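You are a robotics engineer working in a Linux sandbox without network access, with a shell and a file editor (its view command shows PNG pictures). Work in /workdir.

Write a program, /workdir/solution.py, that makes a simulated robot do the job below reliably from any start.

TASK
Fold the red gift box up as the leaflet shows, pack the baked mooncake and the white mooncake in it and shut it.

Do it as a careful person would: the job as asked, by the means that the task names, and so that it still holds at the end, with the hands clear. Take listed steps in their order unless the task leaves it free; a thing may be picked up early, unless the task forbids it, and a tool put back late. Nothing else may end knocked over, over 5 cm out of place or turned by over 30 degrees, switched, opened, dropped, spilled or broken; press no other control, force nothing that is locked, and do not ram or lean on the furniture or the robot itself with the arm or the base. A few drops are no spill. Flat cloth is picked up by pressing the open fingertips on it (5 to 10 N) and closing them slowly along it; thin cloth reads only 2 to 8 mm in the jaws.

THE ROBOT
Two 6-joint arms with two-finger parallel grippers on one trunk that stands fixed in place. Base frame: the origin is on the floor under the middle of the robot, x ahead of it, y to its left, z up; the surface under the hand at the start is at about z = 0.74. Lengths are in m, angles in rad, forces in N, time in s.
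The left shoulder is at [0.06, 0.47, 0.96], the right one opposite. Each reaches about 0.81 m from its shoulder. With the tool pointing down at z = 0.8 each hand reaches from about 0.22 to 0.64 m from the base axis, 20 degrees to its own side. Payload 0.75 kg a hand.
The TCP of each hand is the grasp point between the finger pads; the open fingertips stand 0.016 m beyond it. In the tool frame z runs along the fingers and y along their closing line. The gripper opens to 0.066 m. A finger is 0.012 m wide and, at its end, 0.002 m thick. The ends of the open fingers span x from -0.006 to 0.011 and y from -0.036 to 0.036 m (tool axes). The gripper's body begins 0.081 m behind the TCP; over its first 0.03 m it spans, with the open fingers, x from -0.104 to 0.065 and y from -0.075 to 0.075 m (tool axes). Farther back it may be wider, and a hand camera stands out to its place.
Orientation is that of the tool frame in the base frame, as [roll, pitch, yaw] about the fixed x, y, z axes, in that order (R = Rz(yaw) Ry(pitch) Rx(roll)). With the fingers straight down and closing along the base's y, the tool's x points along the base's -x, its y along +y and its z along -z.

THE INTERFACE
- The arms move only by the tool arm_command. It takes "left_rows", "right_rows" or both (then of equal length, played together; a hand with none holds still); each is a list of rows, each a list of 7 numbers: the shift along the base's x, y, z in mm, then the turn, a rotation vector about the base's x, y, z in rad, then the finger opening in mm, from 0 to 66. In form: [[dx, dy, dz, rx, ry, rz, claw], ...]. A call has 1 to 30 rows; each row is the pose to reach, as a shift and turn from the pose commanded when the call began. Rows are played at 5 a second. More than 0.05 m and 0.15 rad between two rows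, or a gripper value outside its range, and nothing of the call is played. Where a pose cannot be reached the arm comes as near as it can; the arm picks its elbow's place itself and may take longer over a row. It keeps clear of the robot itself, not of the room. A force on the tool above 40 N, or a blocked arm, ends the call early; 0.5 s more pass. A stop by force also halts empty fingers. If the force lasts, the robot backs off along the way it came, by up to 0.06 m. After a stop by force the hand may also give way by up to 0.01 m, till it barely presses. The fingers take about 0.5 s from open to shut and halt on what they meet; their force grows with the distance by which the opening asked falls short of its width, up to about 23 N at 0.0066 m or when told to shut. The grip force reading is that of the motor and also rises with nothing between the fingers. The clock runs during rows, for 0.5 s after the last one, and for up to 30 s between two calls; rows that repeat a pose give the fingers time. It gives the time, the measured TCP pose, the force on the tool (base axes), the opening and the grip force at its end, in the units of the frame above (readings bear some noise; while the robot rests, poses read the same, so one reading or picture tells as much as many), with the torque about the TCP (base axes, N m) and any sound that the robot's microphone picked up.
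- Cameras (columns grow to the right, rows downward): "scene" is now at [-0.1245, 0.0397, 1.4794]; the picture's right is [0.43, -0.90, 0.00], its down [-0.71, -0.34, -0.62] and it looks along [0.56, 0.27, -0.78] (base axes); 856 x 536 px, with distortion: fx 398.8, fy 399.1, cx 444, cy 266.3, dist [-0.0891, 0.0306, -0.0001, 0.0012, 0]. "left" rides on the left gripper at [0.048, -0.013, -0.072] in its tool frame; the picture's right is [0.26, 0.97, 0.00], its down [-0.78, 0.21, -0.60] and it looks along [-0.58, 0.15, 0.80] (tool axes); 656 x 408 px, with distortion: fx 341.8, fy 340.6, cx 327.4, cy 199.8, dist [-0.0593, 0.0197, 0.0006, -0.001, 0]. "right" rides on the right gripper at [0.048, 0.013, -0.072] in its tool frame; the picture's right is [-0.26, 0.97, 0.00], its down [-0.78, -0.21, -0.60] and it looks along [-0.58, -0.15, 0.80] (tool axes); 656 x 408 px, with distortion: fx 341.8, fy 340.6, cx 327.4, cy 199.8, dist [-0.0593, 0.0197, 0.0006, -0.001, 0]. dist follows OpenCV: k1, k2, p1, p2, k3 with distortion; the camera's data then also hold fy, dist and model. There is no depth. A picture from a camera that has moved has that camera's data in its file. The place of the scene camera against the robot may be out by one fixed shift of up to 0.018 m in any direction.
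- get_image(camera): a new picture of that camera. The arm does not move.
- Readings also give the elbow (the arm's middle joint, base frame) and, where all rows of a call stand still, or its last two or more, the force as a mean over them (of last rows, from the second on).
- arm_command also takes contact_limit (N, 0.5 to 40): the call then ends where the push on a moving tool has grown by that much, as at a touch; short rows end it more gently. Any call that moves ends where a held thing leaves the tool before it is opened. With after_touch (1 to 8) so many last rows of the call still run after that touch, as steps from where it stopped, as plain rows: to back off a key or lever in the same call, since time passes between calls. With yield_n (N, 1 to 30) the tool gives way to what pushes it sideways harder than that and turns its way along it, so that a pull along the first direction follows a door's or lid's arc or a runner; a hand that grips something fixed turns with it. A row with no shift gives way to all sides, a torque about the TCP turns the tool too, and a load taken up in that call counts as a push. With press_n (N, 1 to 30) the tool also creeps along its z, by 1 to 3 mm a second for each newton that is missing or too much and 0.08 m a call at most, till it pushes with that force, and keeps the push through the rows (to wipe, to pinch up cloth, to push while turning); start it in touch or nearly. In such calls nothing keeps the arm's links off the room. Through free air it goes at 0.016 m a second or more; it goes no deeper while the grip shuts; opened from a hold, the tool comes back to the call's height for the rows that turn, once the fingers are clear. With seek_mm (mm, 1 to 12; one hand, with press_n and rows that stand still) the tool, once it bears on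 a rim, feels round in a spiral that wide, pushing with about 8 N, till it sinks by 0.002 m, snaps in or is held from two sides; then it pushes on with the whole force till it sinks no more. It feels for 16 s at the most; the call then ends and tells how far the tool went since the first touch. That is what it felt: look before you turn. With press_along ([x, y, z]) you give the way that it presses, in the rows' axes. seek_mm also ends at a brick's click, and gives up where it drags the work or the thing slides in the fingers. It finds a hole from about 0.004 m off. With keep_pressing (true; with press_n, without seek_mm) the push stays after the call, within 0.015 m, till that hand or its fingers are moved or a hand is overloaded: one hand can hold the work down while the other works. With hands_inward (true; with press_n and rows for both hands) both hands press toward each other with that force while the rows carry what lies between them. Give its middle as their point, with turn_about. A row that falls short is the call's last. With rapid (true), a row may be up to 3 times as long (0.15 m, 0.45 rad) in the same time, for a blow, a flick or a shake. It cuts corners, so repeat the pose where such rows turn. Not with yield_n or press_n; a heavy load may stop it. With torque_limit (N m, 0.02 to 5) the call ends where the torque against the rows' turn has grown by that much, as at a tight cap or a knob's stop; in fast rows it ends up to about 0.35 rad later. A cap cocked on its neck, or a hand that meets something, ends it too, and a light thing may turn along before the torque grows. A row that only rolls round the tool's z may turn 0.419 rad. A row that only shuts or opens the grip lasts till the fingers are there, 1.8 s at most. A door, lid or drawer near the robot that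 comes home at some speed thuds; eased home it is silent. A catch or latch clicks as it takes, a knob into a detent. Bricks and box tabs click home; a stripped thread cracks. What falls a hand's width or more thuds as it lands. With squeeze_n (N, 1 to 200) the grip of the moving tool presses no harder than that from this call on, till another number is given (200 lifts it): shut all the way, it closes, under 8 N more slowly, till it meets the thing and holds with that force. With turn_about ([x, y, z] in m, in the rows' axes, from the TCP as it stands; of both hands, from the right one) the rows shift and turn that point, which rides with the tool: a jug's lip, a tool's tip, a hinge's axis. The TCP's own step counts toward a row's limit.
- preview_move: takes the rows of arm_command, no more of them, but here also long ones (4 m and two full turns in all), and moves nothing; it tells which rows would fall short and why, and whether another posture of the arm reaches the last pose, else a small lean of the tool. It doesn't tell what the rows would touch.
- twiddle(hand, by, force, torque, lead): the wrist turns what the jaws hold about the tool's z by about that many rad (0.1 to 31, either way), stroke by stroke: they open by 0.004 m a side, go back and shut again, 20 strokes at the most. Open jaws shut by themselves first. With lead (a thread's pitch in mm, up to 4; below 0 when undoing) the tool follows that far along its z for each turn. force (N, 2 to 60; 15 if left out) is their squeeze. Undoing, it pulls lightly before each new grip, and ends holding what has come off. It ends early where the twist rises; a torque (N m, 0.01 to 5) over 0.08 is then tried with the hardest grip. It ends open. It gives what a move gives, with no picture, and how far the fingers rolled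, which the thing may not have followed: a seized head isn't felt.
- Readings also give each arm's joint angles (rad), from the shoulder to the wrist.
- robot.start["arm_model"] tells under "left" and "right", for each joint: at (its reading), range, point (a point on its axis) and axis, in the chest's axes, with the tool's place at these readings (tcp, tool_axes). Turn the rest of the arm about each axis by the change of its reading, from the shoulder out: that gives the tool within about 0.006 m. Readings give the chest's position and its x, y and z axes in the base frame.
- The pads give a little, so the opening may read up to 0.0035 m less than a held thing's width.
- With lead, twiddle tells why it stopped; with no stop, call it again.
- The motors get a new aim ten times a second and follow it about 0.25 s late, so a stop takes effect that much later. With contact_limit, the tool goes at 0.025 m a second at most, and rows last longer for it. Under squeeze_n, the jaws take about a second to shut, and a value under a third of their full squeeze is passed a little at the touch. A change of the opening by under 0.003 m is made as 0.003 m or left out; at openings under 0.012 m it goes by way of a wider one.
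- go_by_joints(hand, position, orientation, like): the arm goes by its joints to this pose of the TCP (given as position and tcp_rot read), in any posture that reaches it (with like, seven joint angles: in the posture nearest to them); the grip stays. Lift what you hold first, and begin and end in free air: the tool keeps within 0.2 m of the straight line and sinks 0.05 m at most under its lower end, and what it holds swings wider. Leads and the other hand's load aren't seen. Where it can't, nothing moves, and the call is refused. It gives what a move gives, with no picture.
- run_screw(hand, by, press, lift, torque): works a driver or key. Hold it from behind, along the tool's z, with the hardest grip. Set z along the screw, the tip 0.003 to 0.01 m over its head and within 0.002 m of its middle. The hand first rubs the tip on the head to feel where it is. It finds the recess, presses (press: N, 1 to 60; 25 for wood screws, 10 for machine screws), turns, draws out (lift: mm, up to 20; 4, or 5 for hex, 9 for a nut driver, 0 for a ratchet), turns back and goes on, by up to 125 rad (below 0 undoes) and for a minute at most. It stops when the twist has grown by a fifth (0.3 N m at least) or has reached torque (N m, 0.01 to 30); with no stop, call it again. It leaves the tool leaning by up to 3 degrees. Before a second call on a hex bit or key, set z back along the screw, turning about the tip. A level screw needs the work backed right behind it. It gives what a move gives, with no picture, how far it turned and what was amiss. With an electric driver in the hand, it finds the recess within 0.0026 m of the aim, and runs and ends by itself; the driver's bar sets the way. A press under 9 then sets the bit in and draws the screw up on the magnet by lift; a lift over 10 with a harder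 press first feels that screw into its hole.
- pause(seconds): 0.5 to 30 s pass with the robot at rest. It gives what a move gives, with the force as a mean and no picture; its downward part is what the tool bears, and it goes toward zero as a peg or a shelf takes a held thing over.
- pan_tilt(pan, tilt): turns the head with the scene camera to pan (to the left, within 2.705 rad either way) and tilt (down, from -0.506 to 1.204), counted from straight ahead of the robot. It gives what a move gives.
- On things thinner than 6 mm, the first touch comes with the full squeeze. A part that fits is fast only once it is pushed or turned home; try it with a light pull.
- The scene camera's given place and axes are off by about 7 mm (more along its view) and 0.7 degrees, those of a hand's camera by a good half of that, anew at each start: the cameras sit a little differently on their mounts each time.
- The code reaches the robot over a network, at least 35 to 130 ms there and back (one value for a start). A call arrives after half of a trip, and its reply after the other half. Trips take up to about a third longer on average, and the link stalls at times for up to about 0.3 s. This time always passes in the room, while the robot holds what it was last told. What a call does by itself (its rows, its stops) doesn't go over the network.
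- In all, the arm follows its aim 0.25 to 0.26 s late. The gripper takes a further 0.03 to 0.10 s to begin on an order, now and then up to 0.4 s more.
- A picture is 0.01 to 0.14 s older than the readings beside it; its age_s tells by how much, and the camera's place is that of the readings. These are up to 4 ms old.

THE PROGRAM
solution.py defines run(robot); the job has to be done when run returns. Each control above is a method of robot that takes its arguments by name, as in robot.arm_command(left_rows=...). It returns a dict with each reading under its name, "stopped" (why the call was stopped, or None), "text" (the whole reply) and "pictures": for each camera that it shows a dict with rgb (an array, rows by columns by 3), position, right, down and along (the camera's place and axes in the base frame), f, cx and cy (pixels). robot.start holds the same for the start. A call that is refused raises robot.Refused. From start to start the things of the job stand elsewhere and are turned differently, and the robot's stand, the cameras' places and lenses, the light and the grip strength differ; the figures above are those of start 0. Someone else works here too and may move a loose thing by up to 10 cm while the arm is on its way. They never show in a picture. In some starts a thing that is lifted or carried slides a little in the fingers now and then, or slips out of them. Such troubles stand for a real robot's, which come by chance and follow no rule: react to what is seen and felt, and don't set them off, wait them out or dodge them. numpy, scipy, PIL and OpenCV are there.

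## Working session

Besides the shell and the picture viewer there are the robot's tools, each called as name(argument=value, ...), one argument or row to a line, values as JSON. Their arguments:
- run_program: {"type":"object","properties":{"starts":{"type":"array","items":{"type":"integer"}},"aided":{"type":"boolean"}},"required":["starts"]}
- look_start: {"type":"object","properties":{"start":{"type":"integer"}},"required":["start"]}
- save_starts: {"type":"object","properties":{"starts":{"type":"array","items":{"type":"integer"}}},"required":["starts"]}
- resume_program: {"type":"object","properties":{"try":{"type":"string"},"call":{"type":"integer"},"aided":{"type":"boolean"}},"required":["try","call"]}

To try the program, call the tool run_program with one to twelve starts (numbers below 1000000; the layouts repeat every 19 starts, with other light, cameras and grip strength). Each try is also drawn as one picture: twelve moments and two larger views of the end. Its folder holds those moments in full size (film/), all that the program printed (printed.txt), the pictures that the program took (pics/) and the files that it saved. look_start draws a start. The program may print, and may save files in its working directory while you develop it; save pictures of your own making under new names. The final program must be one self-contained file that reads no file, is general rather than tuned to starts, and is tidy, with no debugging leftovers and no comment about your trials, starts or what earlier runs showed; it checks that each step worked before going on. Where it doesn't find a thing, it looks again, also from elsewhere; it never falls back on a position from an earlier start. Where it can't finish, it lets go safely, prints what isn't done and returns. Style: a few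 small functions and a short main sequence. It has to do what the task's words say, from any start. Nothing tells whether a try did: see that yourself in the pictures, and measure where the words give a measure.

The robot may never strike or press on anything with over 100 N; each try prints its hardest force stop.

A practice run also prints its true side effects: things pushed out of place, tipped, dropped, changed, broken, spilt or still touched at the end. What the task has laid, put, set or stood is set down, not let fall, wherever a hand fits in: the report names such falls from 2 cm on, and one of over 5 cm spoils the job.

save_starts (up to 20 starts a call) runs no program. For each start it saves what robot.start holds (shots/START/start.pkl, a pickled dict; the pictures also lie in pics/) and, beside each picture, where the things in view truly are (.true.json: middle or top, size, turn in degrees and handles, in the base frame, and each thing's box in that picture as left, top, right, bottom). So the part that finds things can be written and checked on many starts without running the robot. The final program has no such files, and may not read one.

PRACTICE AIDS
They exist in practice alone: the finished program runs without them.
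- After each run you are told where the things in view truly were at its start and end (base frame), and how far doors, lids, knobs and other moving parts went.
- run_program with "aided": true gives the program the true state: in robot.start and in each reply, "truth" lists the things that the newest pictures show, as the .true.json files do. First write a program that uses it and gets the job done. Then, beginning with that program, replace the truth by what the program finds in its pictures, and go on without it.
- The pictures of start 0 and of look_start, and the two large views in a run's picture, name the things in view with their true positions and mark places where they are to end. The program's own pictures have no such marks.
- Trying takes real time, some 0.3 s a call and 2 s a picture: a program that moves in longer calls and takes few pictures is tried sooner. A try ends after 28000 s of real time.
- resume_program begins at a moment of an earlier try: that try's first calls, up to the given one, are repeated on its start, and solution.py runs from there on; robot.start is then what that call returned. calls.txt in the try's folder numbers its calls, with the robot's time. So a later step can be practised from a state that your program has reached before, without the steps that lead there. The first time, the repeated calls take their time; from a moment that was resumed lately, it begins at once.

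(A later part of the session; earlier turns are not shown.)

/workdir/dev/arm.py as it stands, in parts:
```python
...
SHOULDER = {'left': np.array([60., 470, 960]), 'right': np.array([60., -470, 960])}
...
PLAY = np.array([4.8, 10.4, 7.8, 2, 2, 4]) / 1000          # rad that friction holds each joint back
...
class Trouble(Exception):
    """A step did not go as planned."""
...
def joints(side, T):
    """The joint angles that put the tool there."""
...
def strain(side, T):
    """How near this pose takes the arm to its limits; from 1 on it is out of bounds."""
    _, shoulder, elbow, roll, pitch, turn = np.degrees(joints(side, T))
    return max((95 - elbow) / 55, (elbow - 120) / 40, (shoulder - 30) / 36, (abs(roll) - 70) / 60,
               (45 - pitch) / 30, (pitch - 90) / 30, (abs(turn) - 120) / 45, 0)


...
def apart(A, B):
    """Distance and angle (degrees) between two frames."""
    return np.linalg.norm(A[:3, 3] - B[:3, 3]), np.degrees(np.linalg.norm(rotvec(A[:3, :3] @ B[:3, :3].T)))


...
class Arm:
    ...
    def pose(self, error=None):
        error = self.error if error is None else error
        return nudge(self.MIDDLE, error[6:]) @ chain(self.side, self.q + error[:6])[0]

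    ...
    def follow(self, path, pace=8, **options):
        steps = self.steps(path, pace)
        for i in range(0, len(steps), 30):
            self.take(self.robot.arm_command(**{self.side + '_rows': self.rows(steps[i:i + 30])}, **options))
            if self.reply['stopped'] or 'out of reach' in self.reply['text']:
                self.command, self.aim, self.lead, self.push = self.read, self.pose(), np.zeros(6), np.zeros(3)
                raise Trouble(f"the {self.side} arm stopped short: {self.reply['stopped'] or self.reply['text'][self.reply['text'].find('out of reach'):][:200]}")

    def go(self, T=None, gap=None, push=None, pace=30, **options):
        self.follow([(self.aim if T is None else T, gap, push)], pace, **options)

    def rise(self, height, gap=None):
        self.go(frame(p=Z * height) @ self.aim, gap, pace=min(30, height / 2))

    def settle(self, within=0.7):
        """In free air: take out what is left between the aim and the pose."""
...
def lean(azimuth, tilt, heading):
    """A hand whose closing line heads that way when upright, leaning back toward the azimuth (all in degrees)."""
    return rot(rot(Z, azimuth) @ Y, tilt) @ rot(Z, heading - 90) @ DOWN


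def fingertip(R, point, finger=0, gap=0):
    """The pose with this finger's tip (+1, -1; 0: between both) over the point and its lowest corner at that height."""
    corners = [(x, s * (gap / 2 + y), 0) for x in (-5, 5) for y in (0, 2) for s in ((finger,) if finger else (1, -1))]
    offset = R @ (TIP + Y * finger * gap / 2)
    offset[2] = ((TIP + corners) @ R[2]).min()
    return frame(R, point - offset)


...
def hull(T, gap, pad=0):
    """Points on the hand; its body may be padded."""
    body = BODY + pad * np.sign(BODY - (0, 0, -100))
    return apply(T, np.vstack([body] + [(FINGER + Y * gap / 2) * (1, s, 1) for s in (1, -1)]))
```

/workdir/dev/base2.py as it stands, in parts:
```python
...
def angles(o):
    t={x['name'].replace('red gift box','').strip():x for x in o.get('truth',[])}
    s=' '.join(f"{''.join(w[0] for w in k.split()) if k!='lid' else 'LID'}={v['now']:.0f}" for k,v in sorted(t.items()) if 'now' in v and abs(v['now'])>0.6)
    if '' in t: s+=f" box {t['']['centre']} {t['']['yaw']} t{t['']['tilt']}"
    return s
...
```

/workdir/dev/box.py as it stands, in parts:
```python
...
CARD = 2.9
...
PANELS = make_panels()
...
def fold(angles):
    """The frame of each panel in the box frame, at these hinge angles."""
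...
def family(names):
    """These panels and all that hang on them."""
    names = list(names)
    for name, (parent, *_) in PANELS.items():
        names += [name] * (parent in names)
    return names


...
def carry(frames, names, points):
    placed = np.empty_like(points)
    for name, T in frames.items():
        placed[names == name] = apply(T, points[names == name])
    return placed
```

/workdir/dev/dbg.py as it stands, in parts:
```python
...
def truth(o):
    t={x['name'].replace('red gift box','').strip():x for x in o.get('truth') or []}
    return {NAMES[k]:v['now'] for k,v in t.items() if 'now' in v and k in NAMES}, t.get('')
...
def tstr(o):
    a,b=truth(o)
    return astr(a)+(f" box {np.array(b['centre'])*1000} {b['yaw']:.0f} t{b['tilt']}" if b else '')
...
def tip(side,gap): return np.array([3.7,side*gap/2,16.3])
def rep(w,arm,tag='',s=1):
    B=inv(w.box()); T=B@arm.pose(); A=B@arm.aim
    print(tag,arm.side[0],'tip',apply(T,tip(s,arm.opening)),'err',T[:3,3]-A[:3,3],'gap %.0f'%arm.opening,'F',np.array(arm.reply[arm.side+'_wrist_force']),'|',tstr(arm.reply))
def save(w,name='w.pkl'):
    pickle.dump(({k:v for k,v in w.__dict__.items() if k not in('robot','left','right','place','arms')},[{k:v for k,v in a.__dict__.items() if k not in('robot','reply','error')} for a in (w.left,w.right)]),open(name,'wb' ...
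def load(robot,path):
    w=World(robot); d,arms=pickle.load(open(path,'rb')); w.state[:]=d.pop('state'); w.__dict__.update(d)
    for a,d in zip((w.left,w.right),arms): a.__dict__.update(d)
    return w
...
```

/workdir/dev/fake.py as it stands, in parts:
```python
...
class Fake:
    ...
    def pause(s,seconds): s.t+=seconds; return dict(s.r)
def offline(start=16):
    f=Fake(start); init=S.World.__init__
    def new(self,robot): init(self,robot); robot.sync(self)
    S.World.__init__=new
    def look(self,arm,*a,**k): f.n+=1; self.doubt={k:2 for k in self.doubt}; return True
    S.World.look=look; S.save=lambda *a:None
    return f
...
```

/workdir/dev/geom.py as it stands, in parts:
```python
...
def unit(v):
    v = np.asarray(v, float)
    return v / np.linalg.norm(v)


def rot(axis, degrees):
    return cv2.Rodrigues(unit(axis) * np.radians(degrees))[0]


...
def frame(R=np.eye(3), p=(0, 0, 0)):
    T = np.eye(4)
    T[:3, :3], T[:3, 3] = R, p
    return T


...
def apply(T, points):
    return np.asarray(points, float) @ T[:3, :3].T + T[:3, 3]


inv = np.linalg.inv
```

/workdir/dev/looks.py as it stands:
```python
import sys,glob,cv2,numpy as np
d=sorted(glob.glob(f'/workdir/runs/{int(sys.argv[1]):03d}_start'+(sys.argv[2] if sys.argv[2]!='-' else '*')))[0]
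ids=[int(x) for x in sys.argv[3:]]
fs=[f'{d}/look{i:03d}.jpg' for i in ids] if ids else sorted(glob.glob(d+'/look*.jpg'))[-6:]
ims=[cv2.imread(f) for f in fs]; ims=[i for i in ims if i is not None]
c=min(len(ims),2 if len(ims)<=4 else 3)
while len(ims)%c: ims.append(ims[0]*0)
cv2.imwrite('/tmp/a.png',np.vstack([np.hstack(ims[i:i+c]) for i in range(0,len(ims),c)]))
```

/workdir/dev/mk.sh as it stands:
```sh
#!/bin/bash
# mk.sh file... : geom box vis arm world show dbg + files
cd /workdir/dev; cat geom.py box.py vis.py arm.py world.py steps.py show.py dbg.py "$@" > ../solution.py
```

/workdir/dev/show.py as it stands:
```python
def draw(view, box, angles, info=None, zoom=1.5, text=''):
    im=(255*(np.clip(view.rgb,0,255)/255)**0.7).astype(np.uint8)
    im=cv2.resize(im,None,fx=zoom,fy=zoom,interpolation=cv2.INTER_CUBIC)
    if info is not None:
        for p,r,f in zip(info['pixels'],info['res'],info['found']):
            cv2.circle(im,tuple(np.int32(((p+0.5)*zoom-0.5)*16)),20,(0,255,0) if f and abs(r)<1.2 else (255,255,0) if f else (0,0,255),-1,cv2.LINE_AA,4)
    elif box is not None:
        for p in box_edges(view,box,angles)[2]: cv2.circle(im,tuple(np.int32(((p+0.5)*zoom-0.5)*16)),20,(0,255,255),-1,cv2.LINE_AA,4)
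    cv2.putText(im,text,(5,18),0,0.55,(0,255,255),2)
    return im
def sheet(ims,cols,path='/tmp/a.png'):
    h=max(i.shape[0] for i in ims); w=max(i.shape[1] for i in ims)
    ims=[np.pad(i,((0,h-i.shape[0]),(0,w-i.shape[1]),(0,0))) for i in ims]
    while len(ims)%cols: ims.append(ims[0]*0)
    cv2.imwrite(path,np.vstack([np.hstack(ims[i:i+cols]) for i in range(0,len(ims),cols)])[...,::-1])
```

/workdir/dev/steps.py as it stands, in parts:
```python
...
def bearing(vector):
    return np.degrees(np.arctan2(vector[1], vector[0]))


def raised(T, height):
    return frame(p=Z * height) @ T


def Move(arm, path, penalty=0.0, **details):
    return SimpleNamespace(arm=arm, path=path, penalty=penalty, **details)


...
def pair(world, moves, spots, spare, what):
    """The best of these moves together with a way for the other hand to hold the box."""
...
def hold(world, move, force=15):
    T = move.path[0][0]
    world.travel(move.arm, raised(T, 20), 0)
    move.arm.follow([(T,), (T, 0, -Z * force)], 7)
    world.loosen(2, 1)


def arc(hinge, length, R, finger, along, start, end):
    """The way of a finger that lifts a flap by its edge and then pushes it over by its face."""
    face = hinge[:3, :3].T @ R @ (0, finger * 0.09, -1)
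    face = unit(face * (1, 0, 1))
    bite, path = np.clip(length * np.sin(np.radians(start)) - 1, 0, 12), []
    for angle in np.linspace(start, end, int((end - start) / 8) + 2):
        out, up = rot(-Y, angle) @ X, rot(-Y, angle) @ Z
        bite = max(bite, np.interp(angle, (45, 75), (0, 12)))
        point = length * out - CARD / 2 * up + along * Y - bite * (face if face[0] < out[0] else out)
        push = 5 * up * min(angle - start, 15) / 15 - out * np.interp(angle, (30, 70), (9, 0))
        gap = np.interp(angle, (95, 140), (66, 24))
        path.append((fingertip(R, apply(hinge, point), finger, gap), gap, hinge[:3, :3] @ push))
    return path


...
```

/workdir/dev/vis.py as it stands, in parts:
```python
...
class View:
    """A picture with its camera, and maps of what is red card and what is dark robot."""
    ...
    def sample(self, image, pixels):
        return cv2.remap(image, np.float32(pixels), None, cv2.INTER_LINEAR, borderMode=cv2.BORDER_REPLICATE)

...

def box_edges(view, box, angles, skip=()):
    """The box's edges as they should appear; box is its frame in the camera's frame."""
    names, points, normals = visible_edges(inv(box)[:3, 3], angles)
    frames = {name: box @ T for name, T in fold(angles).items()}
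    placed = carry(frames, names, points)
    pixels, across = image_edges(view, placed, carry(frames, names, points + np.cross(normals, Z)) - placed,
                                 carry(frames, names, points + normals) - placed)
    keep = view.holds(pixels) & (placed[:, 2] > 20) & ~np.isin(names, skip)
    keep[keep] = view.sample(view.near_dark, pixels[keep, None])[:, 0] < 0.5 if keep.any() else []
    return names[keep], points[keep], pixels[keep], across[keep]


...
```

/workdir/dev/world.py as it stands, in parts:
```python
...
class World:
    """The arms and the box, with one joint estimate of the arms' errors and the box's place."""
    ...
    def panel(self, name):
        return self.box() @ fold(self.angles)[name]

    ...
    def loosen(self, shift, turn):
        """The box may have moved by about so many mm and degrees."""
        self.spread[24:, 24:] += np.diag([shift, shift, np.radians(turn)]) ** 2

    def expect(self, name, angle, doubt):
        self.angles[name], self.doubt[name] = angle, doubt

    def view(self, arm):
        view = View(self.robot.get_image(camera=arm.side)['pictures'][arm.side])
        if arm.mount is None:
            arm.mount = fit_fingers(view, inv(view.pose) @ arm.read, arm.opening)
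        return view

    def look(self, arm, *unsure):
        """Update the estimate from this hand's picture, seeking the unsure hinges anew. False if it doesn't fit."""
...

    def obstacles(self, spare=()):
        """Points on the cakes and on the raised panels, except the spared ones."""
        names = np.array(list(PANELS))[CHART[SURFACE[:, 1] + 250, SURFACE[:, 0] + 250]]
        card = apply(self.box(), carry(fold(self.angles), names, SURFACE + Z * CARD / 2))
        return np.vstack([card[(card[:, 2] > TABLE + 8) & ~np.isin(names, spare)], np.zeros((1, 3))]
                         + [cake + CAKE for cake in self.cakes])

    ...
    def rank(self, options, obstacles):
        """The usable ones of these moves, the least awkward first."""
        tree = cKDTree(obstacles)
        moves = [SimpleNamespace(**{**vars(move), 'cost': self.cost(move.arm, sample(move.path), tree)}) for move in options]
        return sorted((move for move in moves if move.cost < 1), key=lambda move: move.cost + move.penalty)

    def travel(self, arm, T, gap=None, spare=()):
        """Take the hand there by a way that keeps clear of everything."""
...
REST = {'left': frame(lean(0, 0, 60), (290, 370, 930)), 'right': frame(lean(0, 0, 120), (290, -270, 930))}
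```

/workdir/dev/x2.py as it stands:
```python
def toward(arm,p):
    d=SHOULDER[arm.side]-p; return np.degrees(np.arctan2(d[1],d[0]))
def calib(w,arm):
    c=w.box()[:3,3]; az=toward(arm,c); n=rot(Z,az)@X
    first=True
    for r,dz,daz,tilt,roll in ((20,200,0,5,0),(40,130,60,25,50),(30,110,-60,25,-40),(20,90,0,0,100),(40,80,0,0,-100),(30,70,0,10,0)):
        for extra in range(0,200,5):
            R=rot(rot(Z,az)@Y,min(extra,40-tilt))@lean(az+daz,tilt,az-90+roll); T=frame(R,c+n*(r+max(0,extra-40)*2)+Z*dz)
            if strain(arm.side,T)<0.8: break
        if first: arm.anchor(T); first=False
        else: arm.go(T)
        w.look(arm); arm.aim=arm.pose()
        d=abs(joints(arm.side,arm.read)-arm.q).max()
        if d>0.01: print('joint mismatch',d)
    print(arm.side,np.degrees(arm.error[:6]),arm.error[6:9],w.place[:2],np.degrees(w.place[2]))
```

```bash
cd /workdir/dev; python3 - <<'E'
s=open('vis.py').read()
s=s.replace('''def box_edges(view, box, angles, skip=()):
    """The box's edges as they should appear; box is its frame in the camera's frame."""
''','''def box_edges(view, box, angles, skip=(), masked=True):
    """The box's edges as they should appear; box is its frame in the camera's frame."""
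''')
s=s.replace("    keep[keep] = view.sample(view.near_dark, pixels[keep, None])[:, 0] < 0.5 if keep.any() else []\n",
"    if masked and keep.any():\n        keep[keep] = view.sample(view.near_dark, pixels[keep, None])[:, 0] < 0.5\n")
open('vis.py','w').write(s)
s=open('world.py').read()
s=s.replace('''        view = View(self.robot.get_image(camera=arm.side)['pictures'][arm.side])
''','''        view = self.lens = View(self.robot.get_image(camera=arm.side)['pictures'][arm.side])
''')
s=s.replace('''    def obstacles(self''','''    def viewpoints(self, arm, names):
        """Poses of this hand from which these panels show their angles well, the best first."""
        target = np.mean([apply(self.panel(n), (*np.mean(PANELS[n][3], 0), 0)) for n in names], 0)
        other = hull(self.other(arm).aim, self.other(arm).gap, 10)
        views = []
        for tilt, heading, distance in product((5, 30), range(0, 360, 30), (170, 220)):
            R = lean(bearing(SHOULDER[arm.side] - target), tilt, heading)
            views.append(Move(arm, [(frame(R, target - R @ apply(inv(arm.mount), np.array([0, -0.15, 1]) * distance)), 66)]))
        views = self.rank(views, np.vstack([self.obstacles(), other]))
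        for view in views:
            T = view.path[0][0]
            box = arm.mount @ inv(T) @ self.box()
            hands = apply(arm.mount @ inv(T), np.vstack([hull(T, 66), other]))
            panels, points, pixels, normals = box_edges(self.lens, box, self.angles, masked=False)
            clear = cKDTree(self.lens.pixels(hands[hands[:, 2] > 15])).query(pixels)[0] > 20
            worth = [min(clear[~np.isin(panels, family(names))].sum(), 150) / 3]
            for name in names:
                turned = apply(box, carry(fold({**self.angles, name: self.angles[name] + 1}), panels, points))
                worth.append(np.minimum(abs(((self.lens.pixels(turned) - pixels) * normals).sum(1)), 1.5)[clear].sum())
            view.penalty = view.cost / 2 + sum(apart(arm.aim, T)) / 600 + sum(20 / (value + 1) for value in worth)
        return [view.path[0][0] for view in sorted(views, key=lambda view: view.penalty)]

    def inspect(self, arm, *names):
        """Measure these hinges, from other places if need be."""
        tried = []
        while not self.look(arm, *names):
            tried.append(arm.aim)
            fresh = [T for T in self.viewpoints(arm, names or ['bottom']) if min(apart(T, A)[1] for A in tried) > 35]
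            if not fresh or len(tried) > 4:
                raise Trouble(f"cannot make out the box's {' and '.join(names) or 'place'}")
            self.travel(arm, fresh[0], 66)

    def obstacles(self''')
open('world.py','w').write(s)
s=open('steps.py').read()
a=s.index("def arc(")
s=s[:a]+'''def arc(hinge, length, R, finger, along, start, end, nip=12):
    """The way of a finger that lifts a flap by its edge and then pushes it over by its face."""
    face = hinge[:3, :3].T @ R @ (0, finger * 0.09, -1)
    face = unit(face * (1, 0, 1))
    bite, path = np.clip(length * np.sin(np.radians(start)) - 1, 0, 12), []
    for angle in np.linspace(start, end, int((end - start) / 7) + 2):
        out, up = rot(-Y, angle) @ X, rot(-Y, angle) @ Z
        bite = max(bite, np.interp(angle, (45, 75), (0, 12)))
        point = length * out - CARD / 2 * up + along * Y - bite * (face if face[0] < out[0] else out)
        push = 5 * up * min(angle - start, 15) / 15 - out * np.interp(angle, (30, 70), (nip, 0))
        gap = np.interp(angle, (95, 140), (66, 24))
        path.append((fingertip(R, apply(hinge, point), finger, gap), gap, hinge[:3, :3] @ push))
    return path


def sweeps(world, name, length, alongs, end):
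    hinge, moves = world.hinge(name), []
    out, side = hinge[:3, 0], hinge[:3, 1]
    for arm, along, tilt, slant, finger in product(world.arms, alongs, (4, 10), range(-40, 41, 10), (1, -1)):
        R = rot(side, tilt) @ rot(out, slant) @ lean(0, 0, bearing(finger * out))
        if strain(arm.side, fingertip(R, hinge[:3, 3])) < 1.2:
            moves.append(Move(arm, arc(hinge, length, R, finger, along, 0, end), tilt / 25 + abs(slant) / 150,
                              how=(R, finger, along)))
    return moves


def sweep(world, arm, name, length, how, end, wait, nip):
    hinge, start = world.hinge(name), max(world.angles[name], 0)
    path = arc(hinge, length, *how, start, end, nip)
    edge, out, down = path[0][0], hinge[:3, 0], -Z * 1.5 * (start < 3)
    arm.follow([(frame(p=12 * out + 20 * Z) @ edge, 66), (frame(p=5 * out + 3 * Z) @ edge,)], 20)
    arm.settle()
    arm.follow([(frame(p=4 * out) @ edge, 66, down), (edge, 66, down - 2 * out), (edge, 66, down - nip * out)], 3)
    rep(world, arm, ' bite', how[1])
    arm.follow(path[1:4], 4)
    rep(world, arm, ' 20', how[1])
    arm.follow(path[4:], 6)
    rep(world, arm, ' end', how[1])
    arm.robot.pause(seconds=wait)
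    rest = 0.6 * (end - 9)
    back = arc(hinge, length, *how, rest - 8, end)[::-1]
    arm.follow([(frame(p=out * 12 * i / len(back)) @ T, gap) for i, (T, gap, _) in enumerate(back)], 15)
    arm.rise(50, 66)
    world.expect(name, rest, 8)
    world.loosen(2, 1)
'''
open('steps.py','w').write(s)
s=open('dbg.py').read()
s=s.replace("not in('robot','left','right','place','arms')","not in('robot','left','right','place','arms')")
open('dbg.py','w').write(s)
s=open('fake.py').read()
s=s.replace("S.World.look=look;","S.World.look=look; S.World.inspect=look;")
open('fake.py','w').write(s)
E
cat > e24.py <<'E'
def run(robot):
    w=load(robot,'/workdir/runs/032_start16/w.pkl'); a=w.left; b=w.right
    w.edge=305; w.cakes=[np.array([414,-90,740.]),np.array([461,-220,740.])]
    a.go(REST['left'])
    calib(w,b); b.go(REST['right'])
    for sign,mark,wait in ((-1,'-',15),(1,'+',30)):
        name='side'+mark; spare=(name,'fear'+mark,'bear'+mark)
        m,h=pair(w,sweeps(w,name,50.5,(-20,0,20),140),[(0,-20),(0,-36),(-sign*15,-35)],spare,name); arm,path,how=m.arm,m.path,m.how
        hold(w,h,20); rep(w,w.other(arm),'hold')
        w.travel(arm,raised(frame(p=w.hinge(name)[:3,0]*15)@path[0][0],45),66); w.inspect(arm)
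        for k in range(4):
            sweep(w,arm,name,50.5,how,141,wait,12+k); w.inspect(arm,name); print(name,'seen %.1f'%w.angles[name],tstr(arm.reply))
            if w.angles[name]>62: break
        w.travel(arm,REST[arm.side]); w.other(arm).rise(40)
    save(w)
E
./mk.sh x2.py e24.py; python3 fake.py
```

```text
right [0. 0. 0. 0. 0. 0.] [0. 0. 0.] [430.8 155.7] -0.7888699861835233
  plan side- | l cost 0.18 tilt 4 az 179 cam 89 | r cost 0.97 tilt 40 az -97 cam 83
hold r tip [-12.7 -47.8 -32.2] err [-12.1 -11.2 -37.5] gap 0 F [ 0.1 -0.1 -0.1] | 
 bite l tip [-119.9   20.3   -0.7] err [11.9  0.6 -0.3] gap 66 F [0.  1.  0.2] | 
 20 l tip [-112.9   17.    26.1] err [15.8 -2.4  9.7] gap 66 F [0.  1.  0.2] | 
 end l tip [-47.7  22.2  22.1] err [ 4.8  2.2 -4.8] gap 24 F [0.  1.  0.2] | 
side- seen 79.2 
  plan side+ | l cost 0.60 tilt 11 az 68 cam -90 | r cost 0.89 tilt 40 az -96 cam 84
hold r tip [-27.4 -46.9 -31.3] err [-11.9 -11.3 -36.7] gap 0 F [ 0.1 -0.1 -0.1] | 
 bite l tip [118.   12.8  -4. ] err [-13.3  -6.6  -4. ] gap 66 F [0.  1.  0.2] | 
 20 l tip [115.1  12.8  15.2] err [-13.6  -6.8  -2.2] gap 66 F [0.  1.  0.2] | 
 end l tip [42.8 20.4 15.3] err [ -9.2   0.3 -12.1] gap 24 F [0.  1.  0.2] | 
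side+ seen 79.2 
sim 136.6 calls 45 cpu 1.7798163890838623
```

resume_program(
  try="032_start16",
  call=230,
  aided=true,
)

```text
start 16: the program crashed; ended at 492 s after 91 calls; force stops 0; side effects: none; picture: runs/039_start16/film.png
truly, at the start (base frame, m): red gift box middle [0.441, 0.205, 0.741], turned -12.0 degrees; baked mooncake middle [0.414, -0.09, 0.755], turned -27.0 degrees; red gift box inside top [0.441, 0.207, 0.743], turned -12.0 degrees; white mooncake middle [0.461, -0.22, 0.755], turned -89.0 degrees; red gift box left front ear middle [0.32, 0.152, 0.741], turned to -0.0 degrees (shut 90.0, open 0.0); red gift box left side middle [0.336, 0.228, 0.741], turned to -0.0 degrees (shut 90.0, open 0.0); red gift box front wall middle [0.425, 0.13, 0.741], turned to -0.0 degrees (shut 90.0, open 0.0); red gift box wall top middle [0.419, 0.102, 0.741], turned to -0.0 degrees (shut 90.0, open 0.0); red gift box inner wall middle [0.413, 0.074, 0.741], turned to -0.0 degrees (shut 90.0, open 0.0); red gift box left back ear middle [0.353, 0.303, 0.741], turned to 0.0 degrees (shut 90.0, open 0.0); red gift box back wall middle [0.457, 0.281, 0.741], turned to -0.0 degrees (shut 90.0, open 0.0); red gift box left lid wing middle [0.381, 0.373, 0.741], turned to 0.0 degrees (shut 90.0, open 0.0); red gift box right front ear middle [0.529, 0.107, 0.741], turned to -0.0 degrees (shut 90.0, open 0.0); red gift box right side middle [0.546, 0.183, 0.741], turned to -0.0 degrees (shut 90.0, open 0.0); red gift box lid middle [0.473, 0.351, 0.741], turned to -0.0 degrees (shut 90.0, open 0.0); red gift box right back ear middle [0.562, 0.258, 0.741], turned to 0.0 degrees (shut 90.0, open 0.0)
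truly, at the end (base frame, m): red gift box middle [0.423, 0.151, 0.742], turned 2.0 degrees; baked mooncake middle [0.414, -0.09, 0.755], turned -27.0 degrees; red gift box inside top [0.423, 0.152, 0.743], turned 2.0 degrees; white mooncake middle [0.461, -0.22, 0.755], turned -89.0 degrees; red gift box front wall middle [0.425, 0.073, 0.742], turned to 0.1 degrees (shut 90.0, open 0.0); red gift box wall top middle [0.426, 0.044, 0.742], turned to -0.0 degrees (shut 90.0, open 0.0); red gift box left side middle [0.316, 0.147, 0.742], turned to 0.3 degrees (shut 90.0, open 0.0); red gift box left front ear middle [0.318, 0.07, 0.742], turned to 0.1 degrees (shut 90.0, open 0.0); red gift box right side middle [0.508, 0.153, 0.767], turned to 81.7 degrees (shut 90.0, open 0.0); red gift box inner wall middle [0.427, 0.016, 0.742], turned to -0.0 degrees (shut 90.0, open 0.0); red gift box right front ear middle [0.511, 0.076, 0.767], turned to -1.2 degrees (shut 90.0, open 0.0); red gift box back wall middle [0.421, 0.228, 0.742], turned to -0.0 degrees (shut 90.0, open 0.0); red gift box left back ear middle [0.314, 0.224, 0.742], turned to 0.1 degrees (shut 90.0, open 0.0); red gift box right back ear middle [0.507, 0.23, 0.767], turned to -1.2 degrees (shut 90.0, open 0.0); red gift box lid middle [0.419, 0.3, 0.742], turned to -0.0 degrees (shut 90.0, open 0.0); red gift box left lid wing middle [0.324, 0.299, 0.742], turned to 0.1 degrees (shut 90.0, open 0.0)
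truly, parts that move: red gift box left front ear turns from 90 (shut) to 0 (open) degrees: -0 at the start, -0 to 0.2 on the way, 0.1 at the end; red gift box left side turns from 90 (shut) to 0 (open) degrees: -0 at the start, -0 to 1 on the way, 0.3 at the end; red gift box front wall turns from 90 (shut) to 0 (open) degrees: -0 at the start, -0 to 0.1 on the way, 0.1 at the end; red gift box wall top turns from 90 (shut) to 0 (open) degrees: -0 at the start, -0 to -0 on the way, -0 at the end; red gift box inner wall turns from 90 (shut) to 0 (open) degrees: -0 at the start, -0 to -0 on the way, -0 at the end; red gift box left back ear turns from 90 (shut) to 0 (open) degrees: 0 at the start, 0 to 0.1 on the way, 0.1 at the end; red gift box back wall turns from 90 (shut) to 0 (open) degrees: -0 at the start, -0 to -0 on the way, -0 at the end; red gift box left lid wing turns from 90 (shut) to 0 (open) degrees: 0 at the start, 0 to 0.1 on the way, 0.1 at the end
-4.5] |  box [437. 155. 741.] -2 t0
 end l tip [-49.5  21.7  25.4] err [ 2.8  1.6 -1.5] gap 24 F [-4.1  3.5  2. ] |  box [437. 155. 741.] -2 t0
side- seen 0.4  box [437. 155. 741.] -2 t0
 bite l tip [-131.    21.    -0.2] err [ 0.9  0.5 -0.6] gap 66 F [-8.6  4.5  1.7] |  box [439. 154. 741.] -3 t0
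 20 l tip [-119.9   20.2   19.7] err [8.7 0.4 2.6] gap 66 F [-0.5 -0.2 -3. ] |  box [440. 154. 741.] -3 t0
 end l tip [-51.5  22.4  25.8] err [ 0.8  2.3 -1.1] gap 24 F [-3.7  3.6  2. ] |  box [440. 154. 741.] -3 t0
side- seen 0.8  box [440. 154. 741.] -3 t0
  plan side+ | l cost 0.62 tilt 20 az 76 cam -91 | r cost 0.90 tilt 40 az -147 cam 33
hold r tip [-14.8 -35.2   5.8] err [ 0.2 -0.2 -0.3] gap 0 F [-5.  -8.8 17.3] |  box [435. 149. 741.] -3 t0
 bite l tip [131.2  21.5   1.5] err [-0.8  1.6 -0.5] gap 66 F [14.3 -4.3  0.4] |  box [435. 150. 741.] -3 t0
 20 l tip [126.2  27.   11.9] err [-2.9  6.8 -6.8] gap 66 F [14.6 -2.4 -3.8] | side+=11 box [432. 153. 741.] -2 t0
 end l tip [46.3 19.4 23.6] err [-5.7 -0.6 -4.8] gap 24 F [ 0.9 -0.3  1.9] | side+=4 box [430. 154. 741.] -1 t0
side+ seen 2.2 side+=4 box [430. 154. 741.] -1 t0
 bite l tip [131.   21.2   1.9] err [-0.9  1.3 -1.1] gap 66 F [14.3 -3.7 -0.5] | side+=4 box [430. 154. 741.] -1 t0
 20 l tip [125.7  25.5  14.6] err [-2.5  5.2 -5.7] gap 66 F [13.8 -2.4 -3. ] | side+=18 box [428. 156. 741.] 1 t0
 end l tip [51.4 22.4 28.2] err [-1.1  2.3 -0.4] gap 24 F [2.2 1.2 6.3] | side+=134 box [426. 157. 741.] 2 t0
look 11 l n 194 share 0.77 step [5.4 5.8 3.2] [ 0.4  0.8 -2.3] side+=88
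side+ seen 88.2 side+=82 box [426. 157. 741.] 2 t0
Traceback (most recent call last):
  File "solution.py", line 877, in run
    save(w)
    ~~~~^^^
  File "solution.py", line 832, in save
    pickle.dump(({k:v for k,v in w.__dict__.items() if k not in('robot','left','right','place','arms')},[{k:v for k,v in a.__dict__.items() if k not in('robot','reply','error')} for a in (w.left,w.right)]),open(name,'wb'))
    ~~~~~~~~~~~^^^^^^^^^^^^^^^^^^^^^^^^^^^^^^^^^^^^^^^^^^^^^^^^^^^^^^^^^^^^^^^^^^^^^^^^^^^^^^^^^^^^^^^^^^^^^^^^^^^^^^^^^^^^^^^^^^^^^^^^^^^^^^^^^^^^^^^^^^^^^^^^^^^^^^^^^^^^^^^^^^^^^^^^^^^^^^^^^^^^^^^^^^^^^^^^^^^^^^^^^^^^^^^
_pickle.PicklingError: Can't pickle <class '<run_path>.View'>: import of module '<run_path>' failed
```

```bash
cd /workdir; head -40 runs/039_start16/printed.txt; python3 dev/looks.py 39 - 6 7 9 10 11
```

```text
right [-0.2 -0.1  0.2  1.5 -2.   0.2] [-2.4 -0.3 -0.4] [431.6 155.8] -0.43867102372653116
  plan side- | l cost 0.17 tilt 4 az 180 cam 90 | r cost 0.97 tilt 40 az -97 cam 83
hold r tip [  0.1 -35.2   7.5] err [0.1 0.8 1.3] gap 0 F [ 0.1 -1.2 16. ] |  box [431. 156. 741.] -1 t0
 bite l tip [-131.4   20.    -0.1] err [ 0.6 -0.4 -0.2] gap 66 F [-10.1   4.9   2. ] |  box [432. 156. 741.] -1 t0
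 20 l tip [-117.8   20.1   19.7] err [10.8  0.4  2.9] gap 66 F [-0.6 -0.1 -4.3] |  box [433. 156. 741.] -1 t0
 end l tip [-48.1  20.   27.5] err [4.3 0.1 0.7] gap 24 F [-1.7  1.8  1.8] |  box [433. 156. 741.] -1 t0
side- seen 1.3  box [433. 156. 741.] -1 t0
 bite l tip [-130.6   20.5    0.7] err [ 1.3  0.2 -0.4] gap 66 F [-9.7  6.4  2.5] |  box [434. 156. 741.] -1 t0
 20 l tip [-117.    20.3   21.1] err [11.4  0.7  2.7] gap 66 F [-1.4 -0.9 -4.9] |  box [435. 156. 741.] -1 t0
 end l tip [-50.4  21.7  26.1] err [ 2.2  1.6 -0.8] gap 24 F [-4.   4.2  2.4] |  box [435. 156. 741.] -1 t0
side- seen 1.6  box [435. 156. 741.] -1 t0
 bite l tip [-131.8   21.1    0.7] err [ 0.1  0.6 -0.5] gap 66 F [-8.7  4.4  2. ] |  box [436. 156. 741.] -2 t0
 20 l tip [-116.3   20.5   21.7] err [11.9  0.9  3.4] gap 66 F [-0.5  0.1 -4.5] |  box [437. 155. 741.] -2 t0
 end l tip [-49.5  21.7  25.4] err [ 2.8  1.6 -1.5] gap 24 F [-4.1  3.5  2. ] |  box [437. 155. 741.] -2 t0
side- seen 0.4  box [437. 155. 741.] -2 t0
 bite l tip [-131.    21.    -0.2] err [ 0.9  0.5 -0.6] gap 66 F [-8.6  4.5  1.7] |  box [439. 154. 741.] -3 t0
 20 l tip [-119.9   20.2   19.7] err [8.7 0.4 2.6] gap 66 F [-0.5 -0.2 -3. ] |  box [440. 154. 741.] -3 t0
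 end l tip [-51.5  22.4  25.8] err [ 0.8  2.3 -1.1] gap 24 F [-3.7  3.6  2. ] |  box [440. 154. 741.] -3 t0
side- seen 0.8  box [440. 154. 741.] -3 t0
  plan side+ | l cost 0.62 tilt 20 az 76 cam -91 | r cost 0.90 tilt 40 az -147 cam 33
hold r tip [-14.8 -35.2   5.8] err [ 0.2 -0.2 -0.3] gap 0 F [-5.  -8.8 17.3] |  box [435. 149. 741.] -3 t0
 bite l tip [131.2  21.5   1.5] err [-0.8  1.6 -0.5] gap 66 F [14.3 -4.3  0.4] |  box [435. 150. 741.] -3 t0
 20 l tip [126.2  27.   11.9] err [-2.9  6.8 -6.8] gap 66 F [14.6 -2.4 -3.8] | side+=11 box [432. 153. 741.] -2 t0
 end l tip [46.3 19.4 23.6] err [-5.7 -0.6 -4.8] gap 24 F [ 0.9 -0.3  1.9] | side+=4 box [430. 154. 741.] -1 t0
side+ seen 2.2 side+=4 box [430. 154. 741.] -1 t0
 bite l tip [131.   21.2   1.9] err [-0.9  1.3 -1.1] gap 66 F [14.3 -3.7 -0.5] | side+=4 box [430. 154. 741.] -1 t0
 20 l tip [125.7  25.5  14.6] err [-2.5  5.2 -5.7] gap 66 F [13.8 -2.4 -3. ] | side+=18 box [428. 156. 741.] 1 t0
 end l tip [51.4 22.4 28.2] err [-1.1  2.3 -0.4] gap 24 F [2.2 1.2 6.3] | side+=134 box [426. 157. 741.] 2 t0
look 11 l n 194 share 0.77 step [5.4 5.8 3.2] [ 0.4  0.8 -2.3] side+=88
side+ seen 88.2 side+=82 box [426. 157. 741.] 2 t0
Traceback (most recent call last):
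  File "solution.py", line 877, in run
    save(w)
    ~~~~^^^
  File "solution.py", line 832, in save
    pickle.dump(({k:v for k,v in w.__dict__.items() if k not in('robot','left','right','place','arms')},[{k:v for k,v in a.__dict__.items() if k not in('robot','reply','error')} for a in (w.left,w.right)]),open(name,'wb'))
```

View /tmp/a.png

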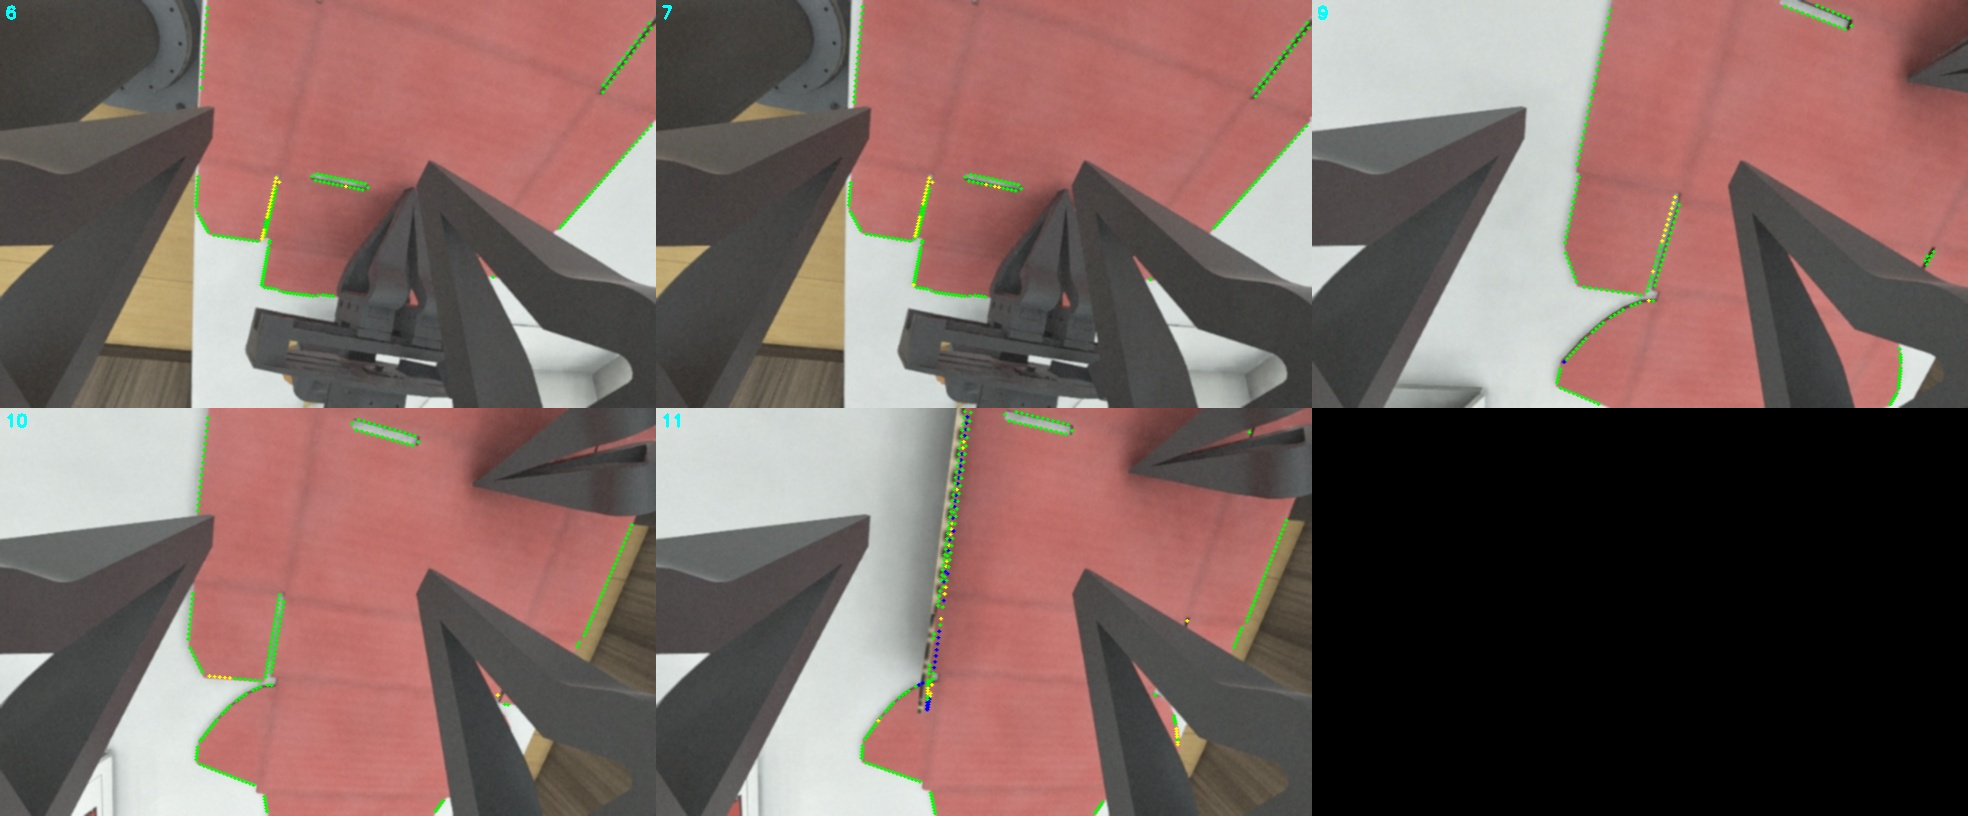

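```bash
cd /workdir/dev; sed -i "s/not in('robot','left','right','place','arms')/not in('robot','left','right','place','arms','lens')/" dbg.py
cat > e25.py <<'E'
def run(robot):
    w=load(robot,'/workdir/runs/032_start16/w.pkl'); a=w.left; b=w.right
    w.edge=305; w.cakes=[np.array([414,-90,740.]),np.array([461,-220,740.])]
    a.go(REST['left'])
    calib(w,b); b.go(REST['right'])
    save(w)
    L=50.5
    hold(w,Move(b,[(fingertip(lean(-92,40,-2),apply(w.box(),(10,-36,CARD))),0)]),22)
    for name,al,sl,N,flip in (('side-',-30,0,12,1),('side-',-30,0,12,0),('side-',-30,0,18,1),('side-',-30,20,12,1),('side+',30,-20,8,1)):
        t=4
        H=w.hinge(name); out,side=H[:3,0],H[:3,1]
        s=min((1,-1),key=lambda s:strain('left',fingertip(rot(side,t)@rot(out,sl)@lean(0,0,bearing(s*out)),H[:3,3])))
        R=rot(side,t)@rot(out,sl)@lean(0,0,bearing(s*out))
        def P(th,dr=0,dz=0):
            o,u=rot(-Y,th)@X,rot(-Y,th)@Z
            return fingertip(R,apply(w.hinge(name),(L+dr)*o-CARD/2*u+al*Y+Z*dz),s,66)
        w.travel(a,P(0,8,35),66); print(name,sl,s,N,flip)
        w.loosen(2,1); w.look(a)
        a.go(P(0,4,3),pace=15); a.settle()
        def st(tag):
            T=inv(w.hinge(name))@a.pose(); p=apply(T,tip(s,66))
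            print('  ',tag,'tip %.1f %.1f %.1f|%.1f'%(p[0],p[1],p[2]+1.45,truth(a.reply)[0].get(name,-9)),'F',H[:3,:3].T@a.reply['left_wrist_force'],'lead',a.lead[:3]*1000,'cmd-q',(joints('left',a.command)-joints('left',a.read))[:5]*1000)
        a.follow([(P(0,3),66,-Z*1.5),(P(0),66,-Z*1.5-out*2)],3); st('touch')
        a.follow([(P(0),66,-Z*1.5-out*N)],3); st('nip')
        lead=a.lead.copy()
        for th in (0.5,1,2,3,4.5,6,8,10,13):
            if not flip:
                keep=PLAY.copy(); PLAY[1]=0
            a.follow([(P(th),66,-out*N)],40); st(th)
            if not flip: PLAY[:]=keep
        a.go(P(5,10,3),pace=10)
E
./mk.sh x2.py e25.py; python3 fake.py | tail -3
```

```text
   10 tip 40.2 25.1 8.9|-9.0 F [-0.   1.   0.2] lead [ -4.8 -10.4   7.8] cmd-q [  0.  -22.7  -8.9  -1.9   0. ]
   13 tip 39.8 25.1 11.6|-9.0 F [-0.   1.   0.2] lead [ -4.8 -10.4   7.8] cmd-q [  0.  -22.7  -8.9  -1.9   0. ]
sim 124.99999999999989 calls 108 cpu 1.2324800491333008
```

resume_program(
  try="032_start16",
  call=230,
  aided=true,
)

```text
start 16: the program crashed; ended at 224 s after 17 calls; force stops 0; side effects: gift box is still touched; picture: runs/040_start16/film.png
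truly, at the start (base frame, m): red gift box middle [0.441, 0.205, 0.741], turned -12.0 degrees; baked mooncake middle [0.414, -0.09, 0.755], turned -27.0 degrees; red gift box inside top [0.441, 0.207, 0.743], turned -12.0 degrees; white mooncake middle [0.461, -0.22, 0.755], turned -89.0 degrees; red gift box left front ear middle [0.32, 0.152, 0.741], turned to -0.0 degrees (shut 90.0, open 0.0); red gift box left side middle [0.336, 0.228, 0.741], turned to -0.0 degrees (shut 90.0, open 0.0); red gift box front wall middle [0.425, 0.13, 0.741], turned to -0.0 degrees (shut 90.0, open 0.0); red gift box wall top middle [0.419, 0.102, 0.741], turned to -0.0 degrees (shut 90.0, open 0.0); red gift box inner wall middle [0.413, 0.074, 0.741], turned to -0.0 degrees (shut 90.0, open 0.0); red gift box left back ear middle [0.353, 0.303, 0.741], turned to 0.0 degrees (shut 90.0, open 0.0); red gift box back wall middle [0.457, 0.281, 0.741], turned to -0.0 degrees (shut 90.0, open 0.0); red gift box left lid wing middle [0.381, 0.373, 0.741], turned to 0.0 degrees (shut 90.0, open 0.0); red gift box right front ear middle [0.529, 0.107, 0.741], turned to -0.0 degrees (shut 90.0, open 0.0); red gift box right side middle [0.546, 0.183, 0.741], turned to -0.0 degrees (shut 90.0, open 0.0); red gift box lid middle [0.473, 0.351, 0.741], turned to -0.0 degrees (shut 90.0, open 0.0); red gift box right back ear middle [0.562, 0.258, 0.741], turned to 0.0 degrees (shut 90.0, open 0.0)
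truly, at the end (base frame, m): red gift box middle [0.432, 0.156, 0.741], turned -1.0 degrees; baked mooncake middle [0.414, -0.09, 0.755], turned -27.0 degrees; red gift box inside top [0.432, 0.158, 0.743], turned -1.0 degrees; white mooncake middle [0.461, -0.22, 0.755], turned -89.0 degrees; red gift box front wall middle [0.431, 0.079, 0.742], turned to 0.0 degrees (shut 90.0, open 0.0); red gift box wall top middle [0.43, 0.05, 0.742], turned to 0.0 degrees (shut 90.0, open 0.0); red gift box inner wall middle [0.43, 0.021, 0.742], turned to 0.0 degrees (shut 90.0, open 0.0); red gift box right front ear middle [0.538, 0.077, 0.742], turned to 0.1 degrees (shut 90.0, open 0.0); red gift box right side middle [0.539, 0.155, 0.742], turned to 0.2 degrees (shut 90.0, open 0.0); red gift box left front ear middle [0.324, 0.08, 0.742], turned to 0.2 degrees (shut 90.0, open 0.0); red gift box left side middle [0.324, 0.157, 0.742], turned to 0.1 degrees (shut 90.0, open 0.0); red gift box back wall middle [0.432, 0.233, 0.741], turned to 0.0 degrees (shut 90.0, open 0.0); red gift box right back ear middle [0.539, 0.231, 0.742], turned to 0.2 degrees (shut 90.0, open 0.0); red gift box left back ear middle [0.325, 0.234, 0.742], turned to 0.1 degrees (shut 90.0, open 0.0); red gift box lid middle [0.433, 0.305, 0.742], turned to 0.0 degrees (shut 90.0, open 0.0); red gift box left lid wing middle [0.339, 0.309, 0.742], turned to 0.1 degrees (shut 90.0, open 0.0)
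truly, parts that move: red gift box left front ear turns from 90 (shut) to 0 (open) degrees: -0 at the start, -0 to 0.2 on the way, 0.2 at the end; red gift box left side turns from 90 (shut) to 0 (open) degrees: -0 at the start, -0 to 0.1 on the way, 0.1 at the end; red gift box front wall turns from 90 (shut) to 0 (open) degrees: -0 at the start, -0 to -0 on the way, 0 at the end; red gift box wall top turns from 90 (shut) to 0 (open) degrees: -0 at the start, -0 to -0 on the way, 0 at the end; red gift box inner wall turns from 90 (shut) to 0 (open) degrees: -0 at the start, -0 to -0 on the way, 0 at the end; red gift box left back ear turns from 90 (shut) to 0 (open) degrees: 0 at the start, 0 to 0.1 on the way, 0.1 at the end; red gift box back wall turns from 90 (shut) to 0 (open) degrees: -0 at the start, -0 to -0 on the way, 0 at the end; red gift box left lid wing turns from 90 (shut) to 0 (open) degrees: 0 at the start, 0 to 0.1 on the way, 0.1 at the end
right [-0.3 -0.3  0.5  1.8 -1.8 -0.2] [-2.3  0.2 -1. ] [431.7 155.8] -0.3691651095636636
Traceback (most recent call last):
  File "solution.py", line 870, in run
    hold(w,Move(b,[(fingertip(lean(-92,40,-2),apply(w.box(),(10,-36,CARD))),0)]),22)
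    ~~~~^^^^^^^^^^^^^^^^^^^^^^^^^^^^^^^^^^^^^^^^^^^^^^^^^^^^^^^^^^^^^^^^^^^^^^^^^^^^
  File "solution.py", line 745, in hold
    move.arm.follow([(T,), (T, 0, -Z * force)], 7)
    ~~~~~~~~~~~~~~~^^^^^^^^^^^^^^^^^^^^^^^^^^^^^^^
  File "solution.py", line 487, in follow
    raise Trouble(f"the {self.side} arm stopped short: {self.reply['stopped'] or self.reply['text'][self.reply['text'].find('out of reach'):][:200]}")
<run_path>.Trouble: the right arm stopped short: out of reach, approached as far as the arm can: row 5 (row 5: joint 2 at its end (1 is at the shoulder); short by 0.009 m and 0.017 rad)
right joints allow a turn about the tool's z of: [0.873, -5.061
```

```bash
cd /workdir; cat runs/040_start16/printed.txt
```

```text
right [-0.3 -0.3  0.5  1.8 -1.8 -0.2] [-2.3  0.2 -1. ] [431.7 155.8] -0.3691651095636636
Traceback (most recent call last):
  File "solution.py", line 870, in run
    hold(w,Move(b,[(fingertip(lean(-92,40,-2),apply(w.box(),(10,-36,CARD))),0)]),22)
    ~~~~^^^^^^^^^^^^^^^^^^^^^^^^^^^^^^^^^^^^^^^^^^^^^^^^^^^^^^^^^^^^^^^^^^^^^^^^^^^^
  File "solution.py", line 745, in hold
    move.arm.follow([(T,), (T, 0, -Z * force)], 7)
    ~~~~~~~~~~~~~~~^^^^^^^^^^^^^^^^^^^^^^^^^^^^^^^
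  File "solution.py", line 487, in follow
    raise Trouble(f"the {self.side} arm stopped short: {self.reply['stopped'] or self.reply['text'][self.reply['text'].find('out of reach'):][:200]}")
<run_path>.Trouble: the right arm stopped short: out of reach, approached as far as the arm can: row 5 (row 5: joint 2 at its end (1 is at the shoulder); short by 0.009 m and 0.017 rad)
right joints allow a turn about the tool's z of: [0.873, -5.061
```

```bash
cd /workdir/dev; tail -8 ../runs/040_start16/calls.txt | cut -c1-200; sed -i "s/(10,-36,CARD))),0)\]),22)/(-5,-38,CARD))),0)]),20)/; s#runs/032_start16#runs/040_start16#; /a.go(REST/d; /calib(w,b)/d; /    save(w)/d" e25.py; ./mk.sh x2.py e25.py; python3 fake.py | tail -1
```

```text
240 207.9 s arm_command
241 208.7 s arm_command
242 208.8 s get_image
243 212.8 s arm_command
244 212.9 s get_image
245 216.7 s arm_command
246 221.9 s arm_command
247 223.5 s arm_command
sim 93.19999999999992 calls 93 cpu 0.882587194442749
```

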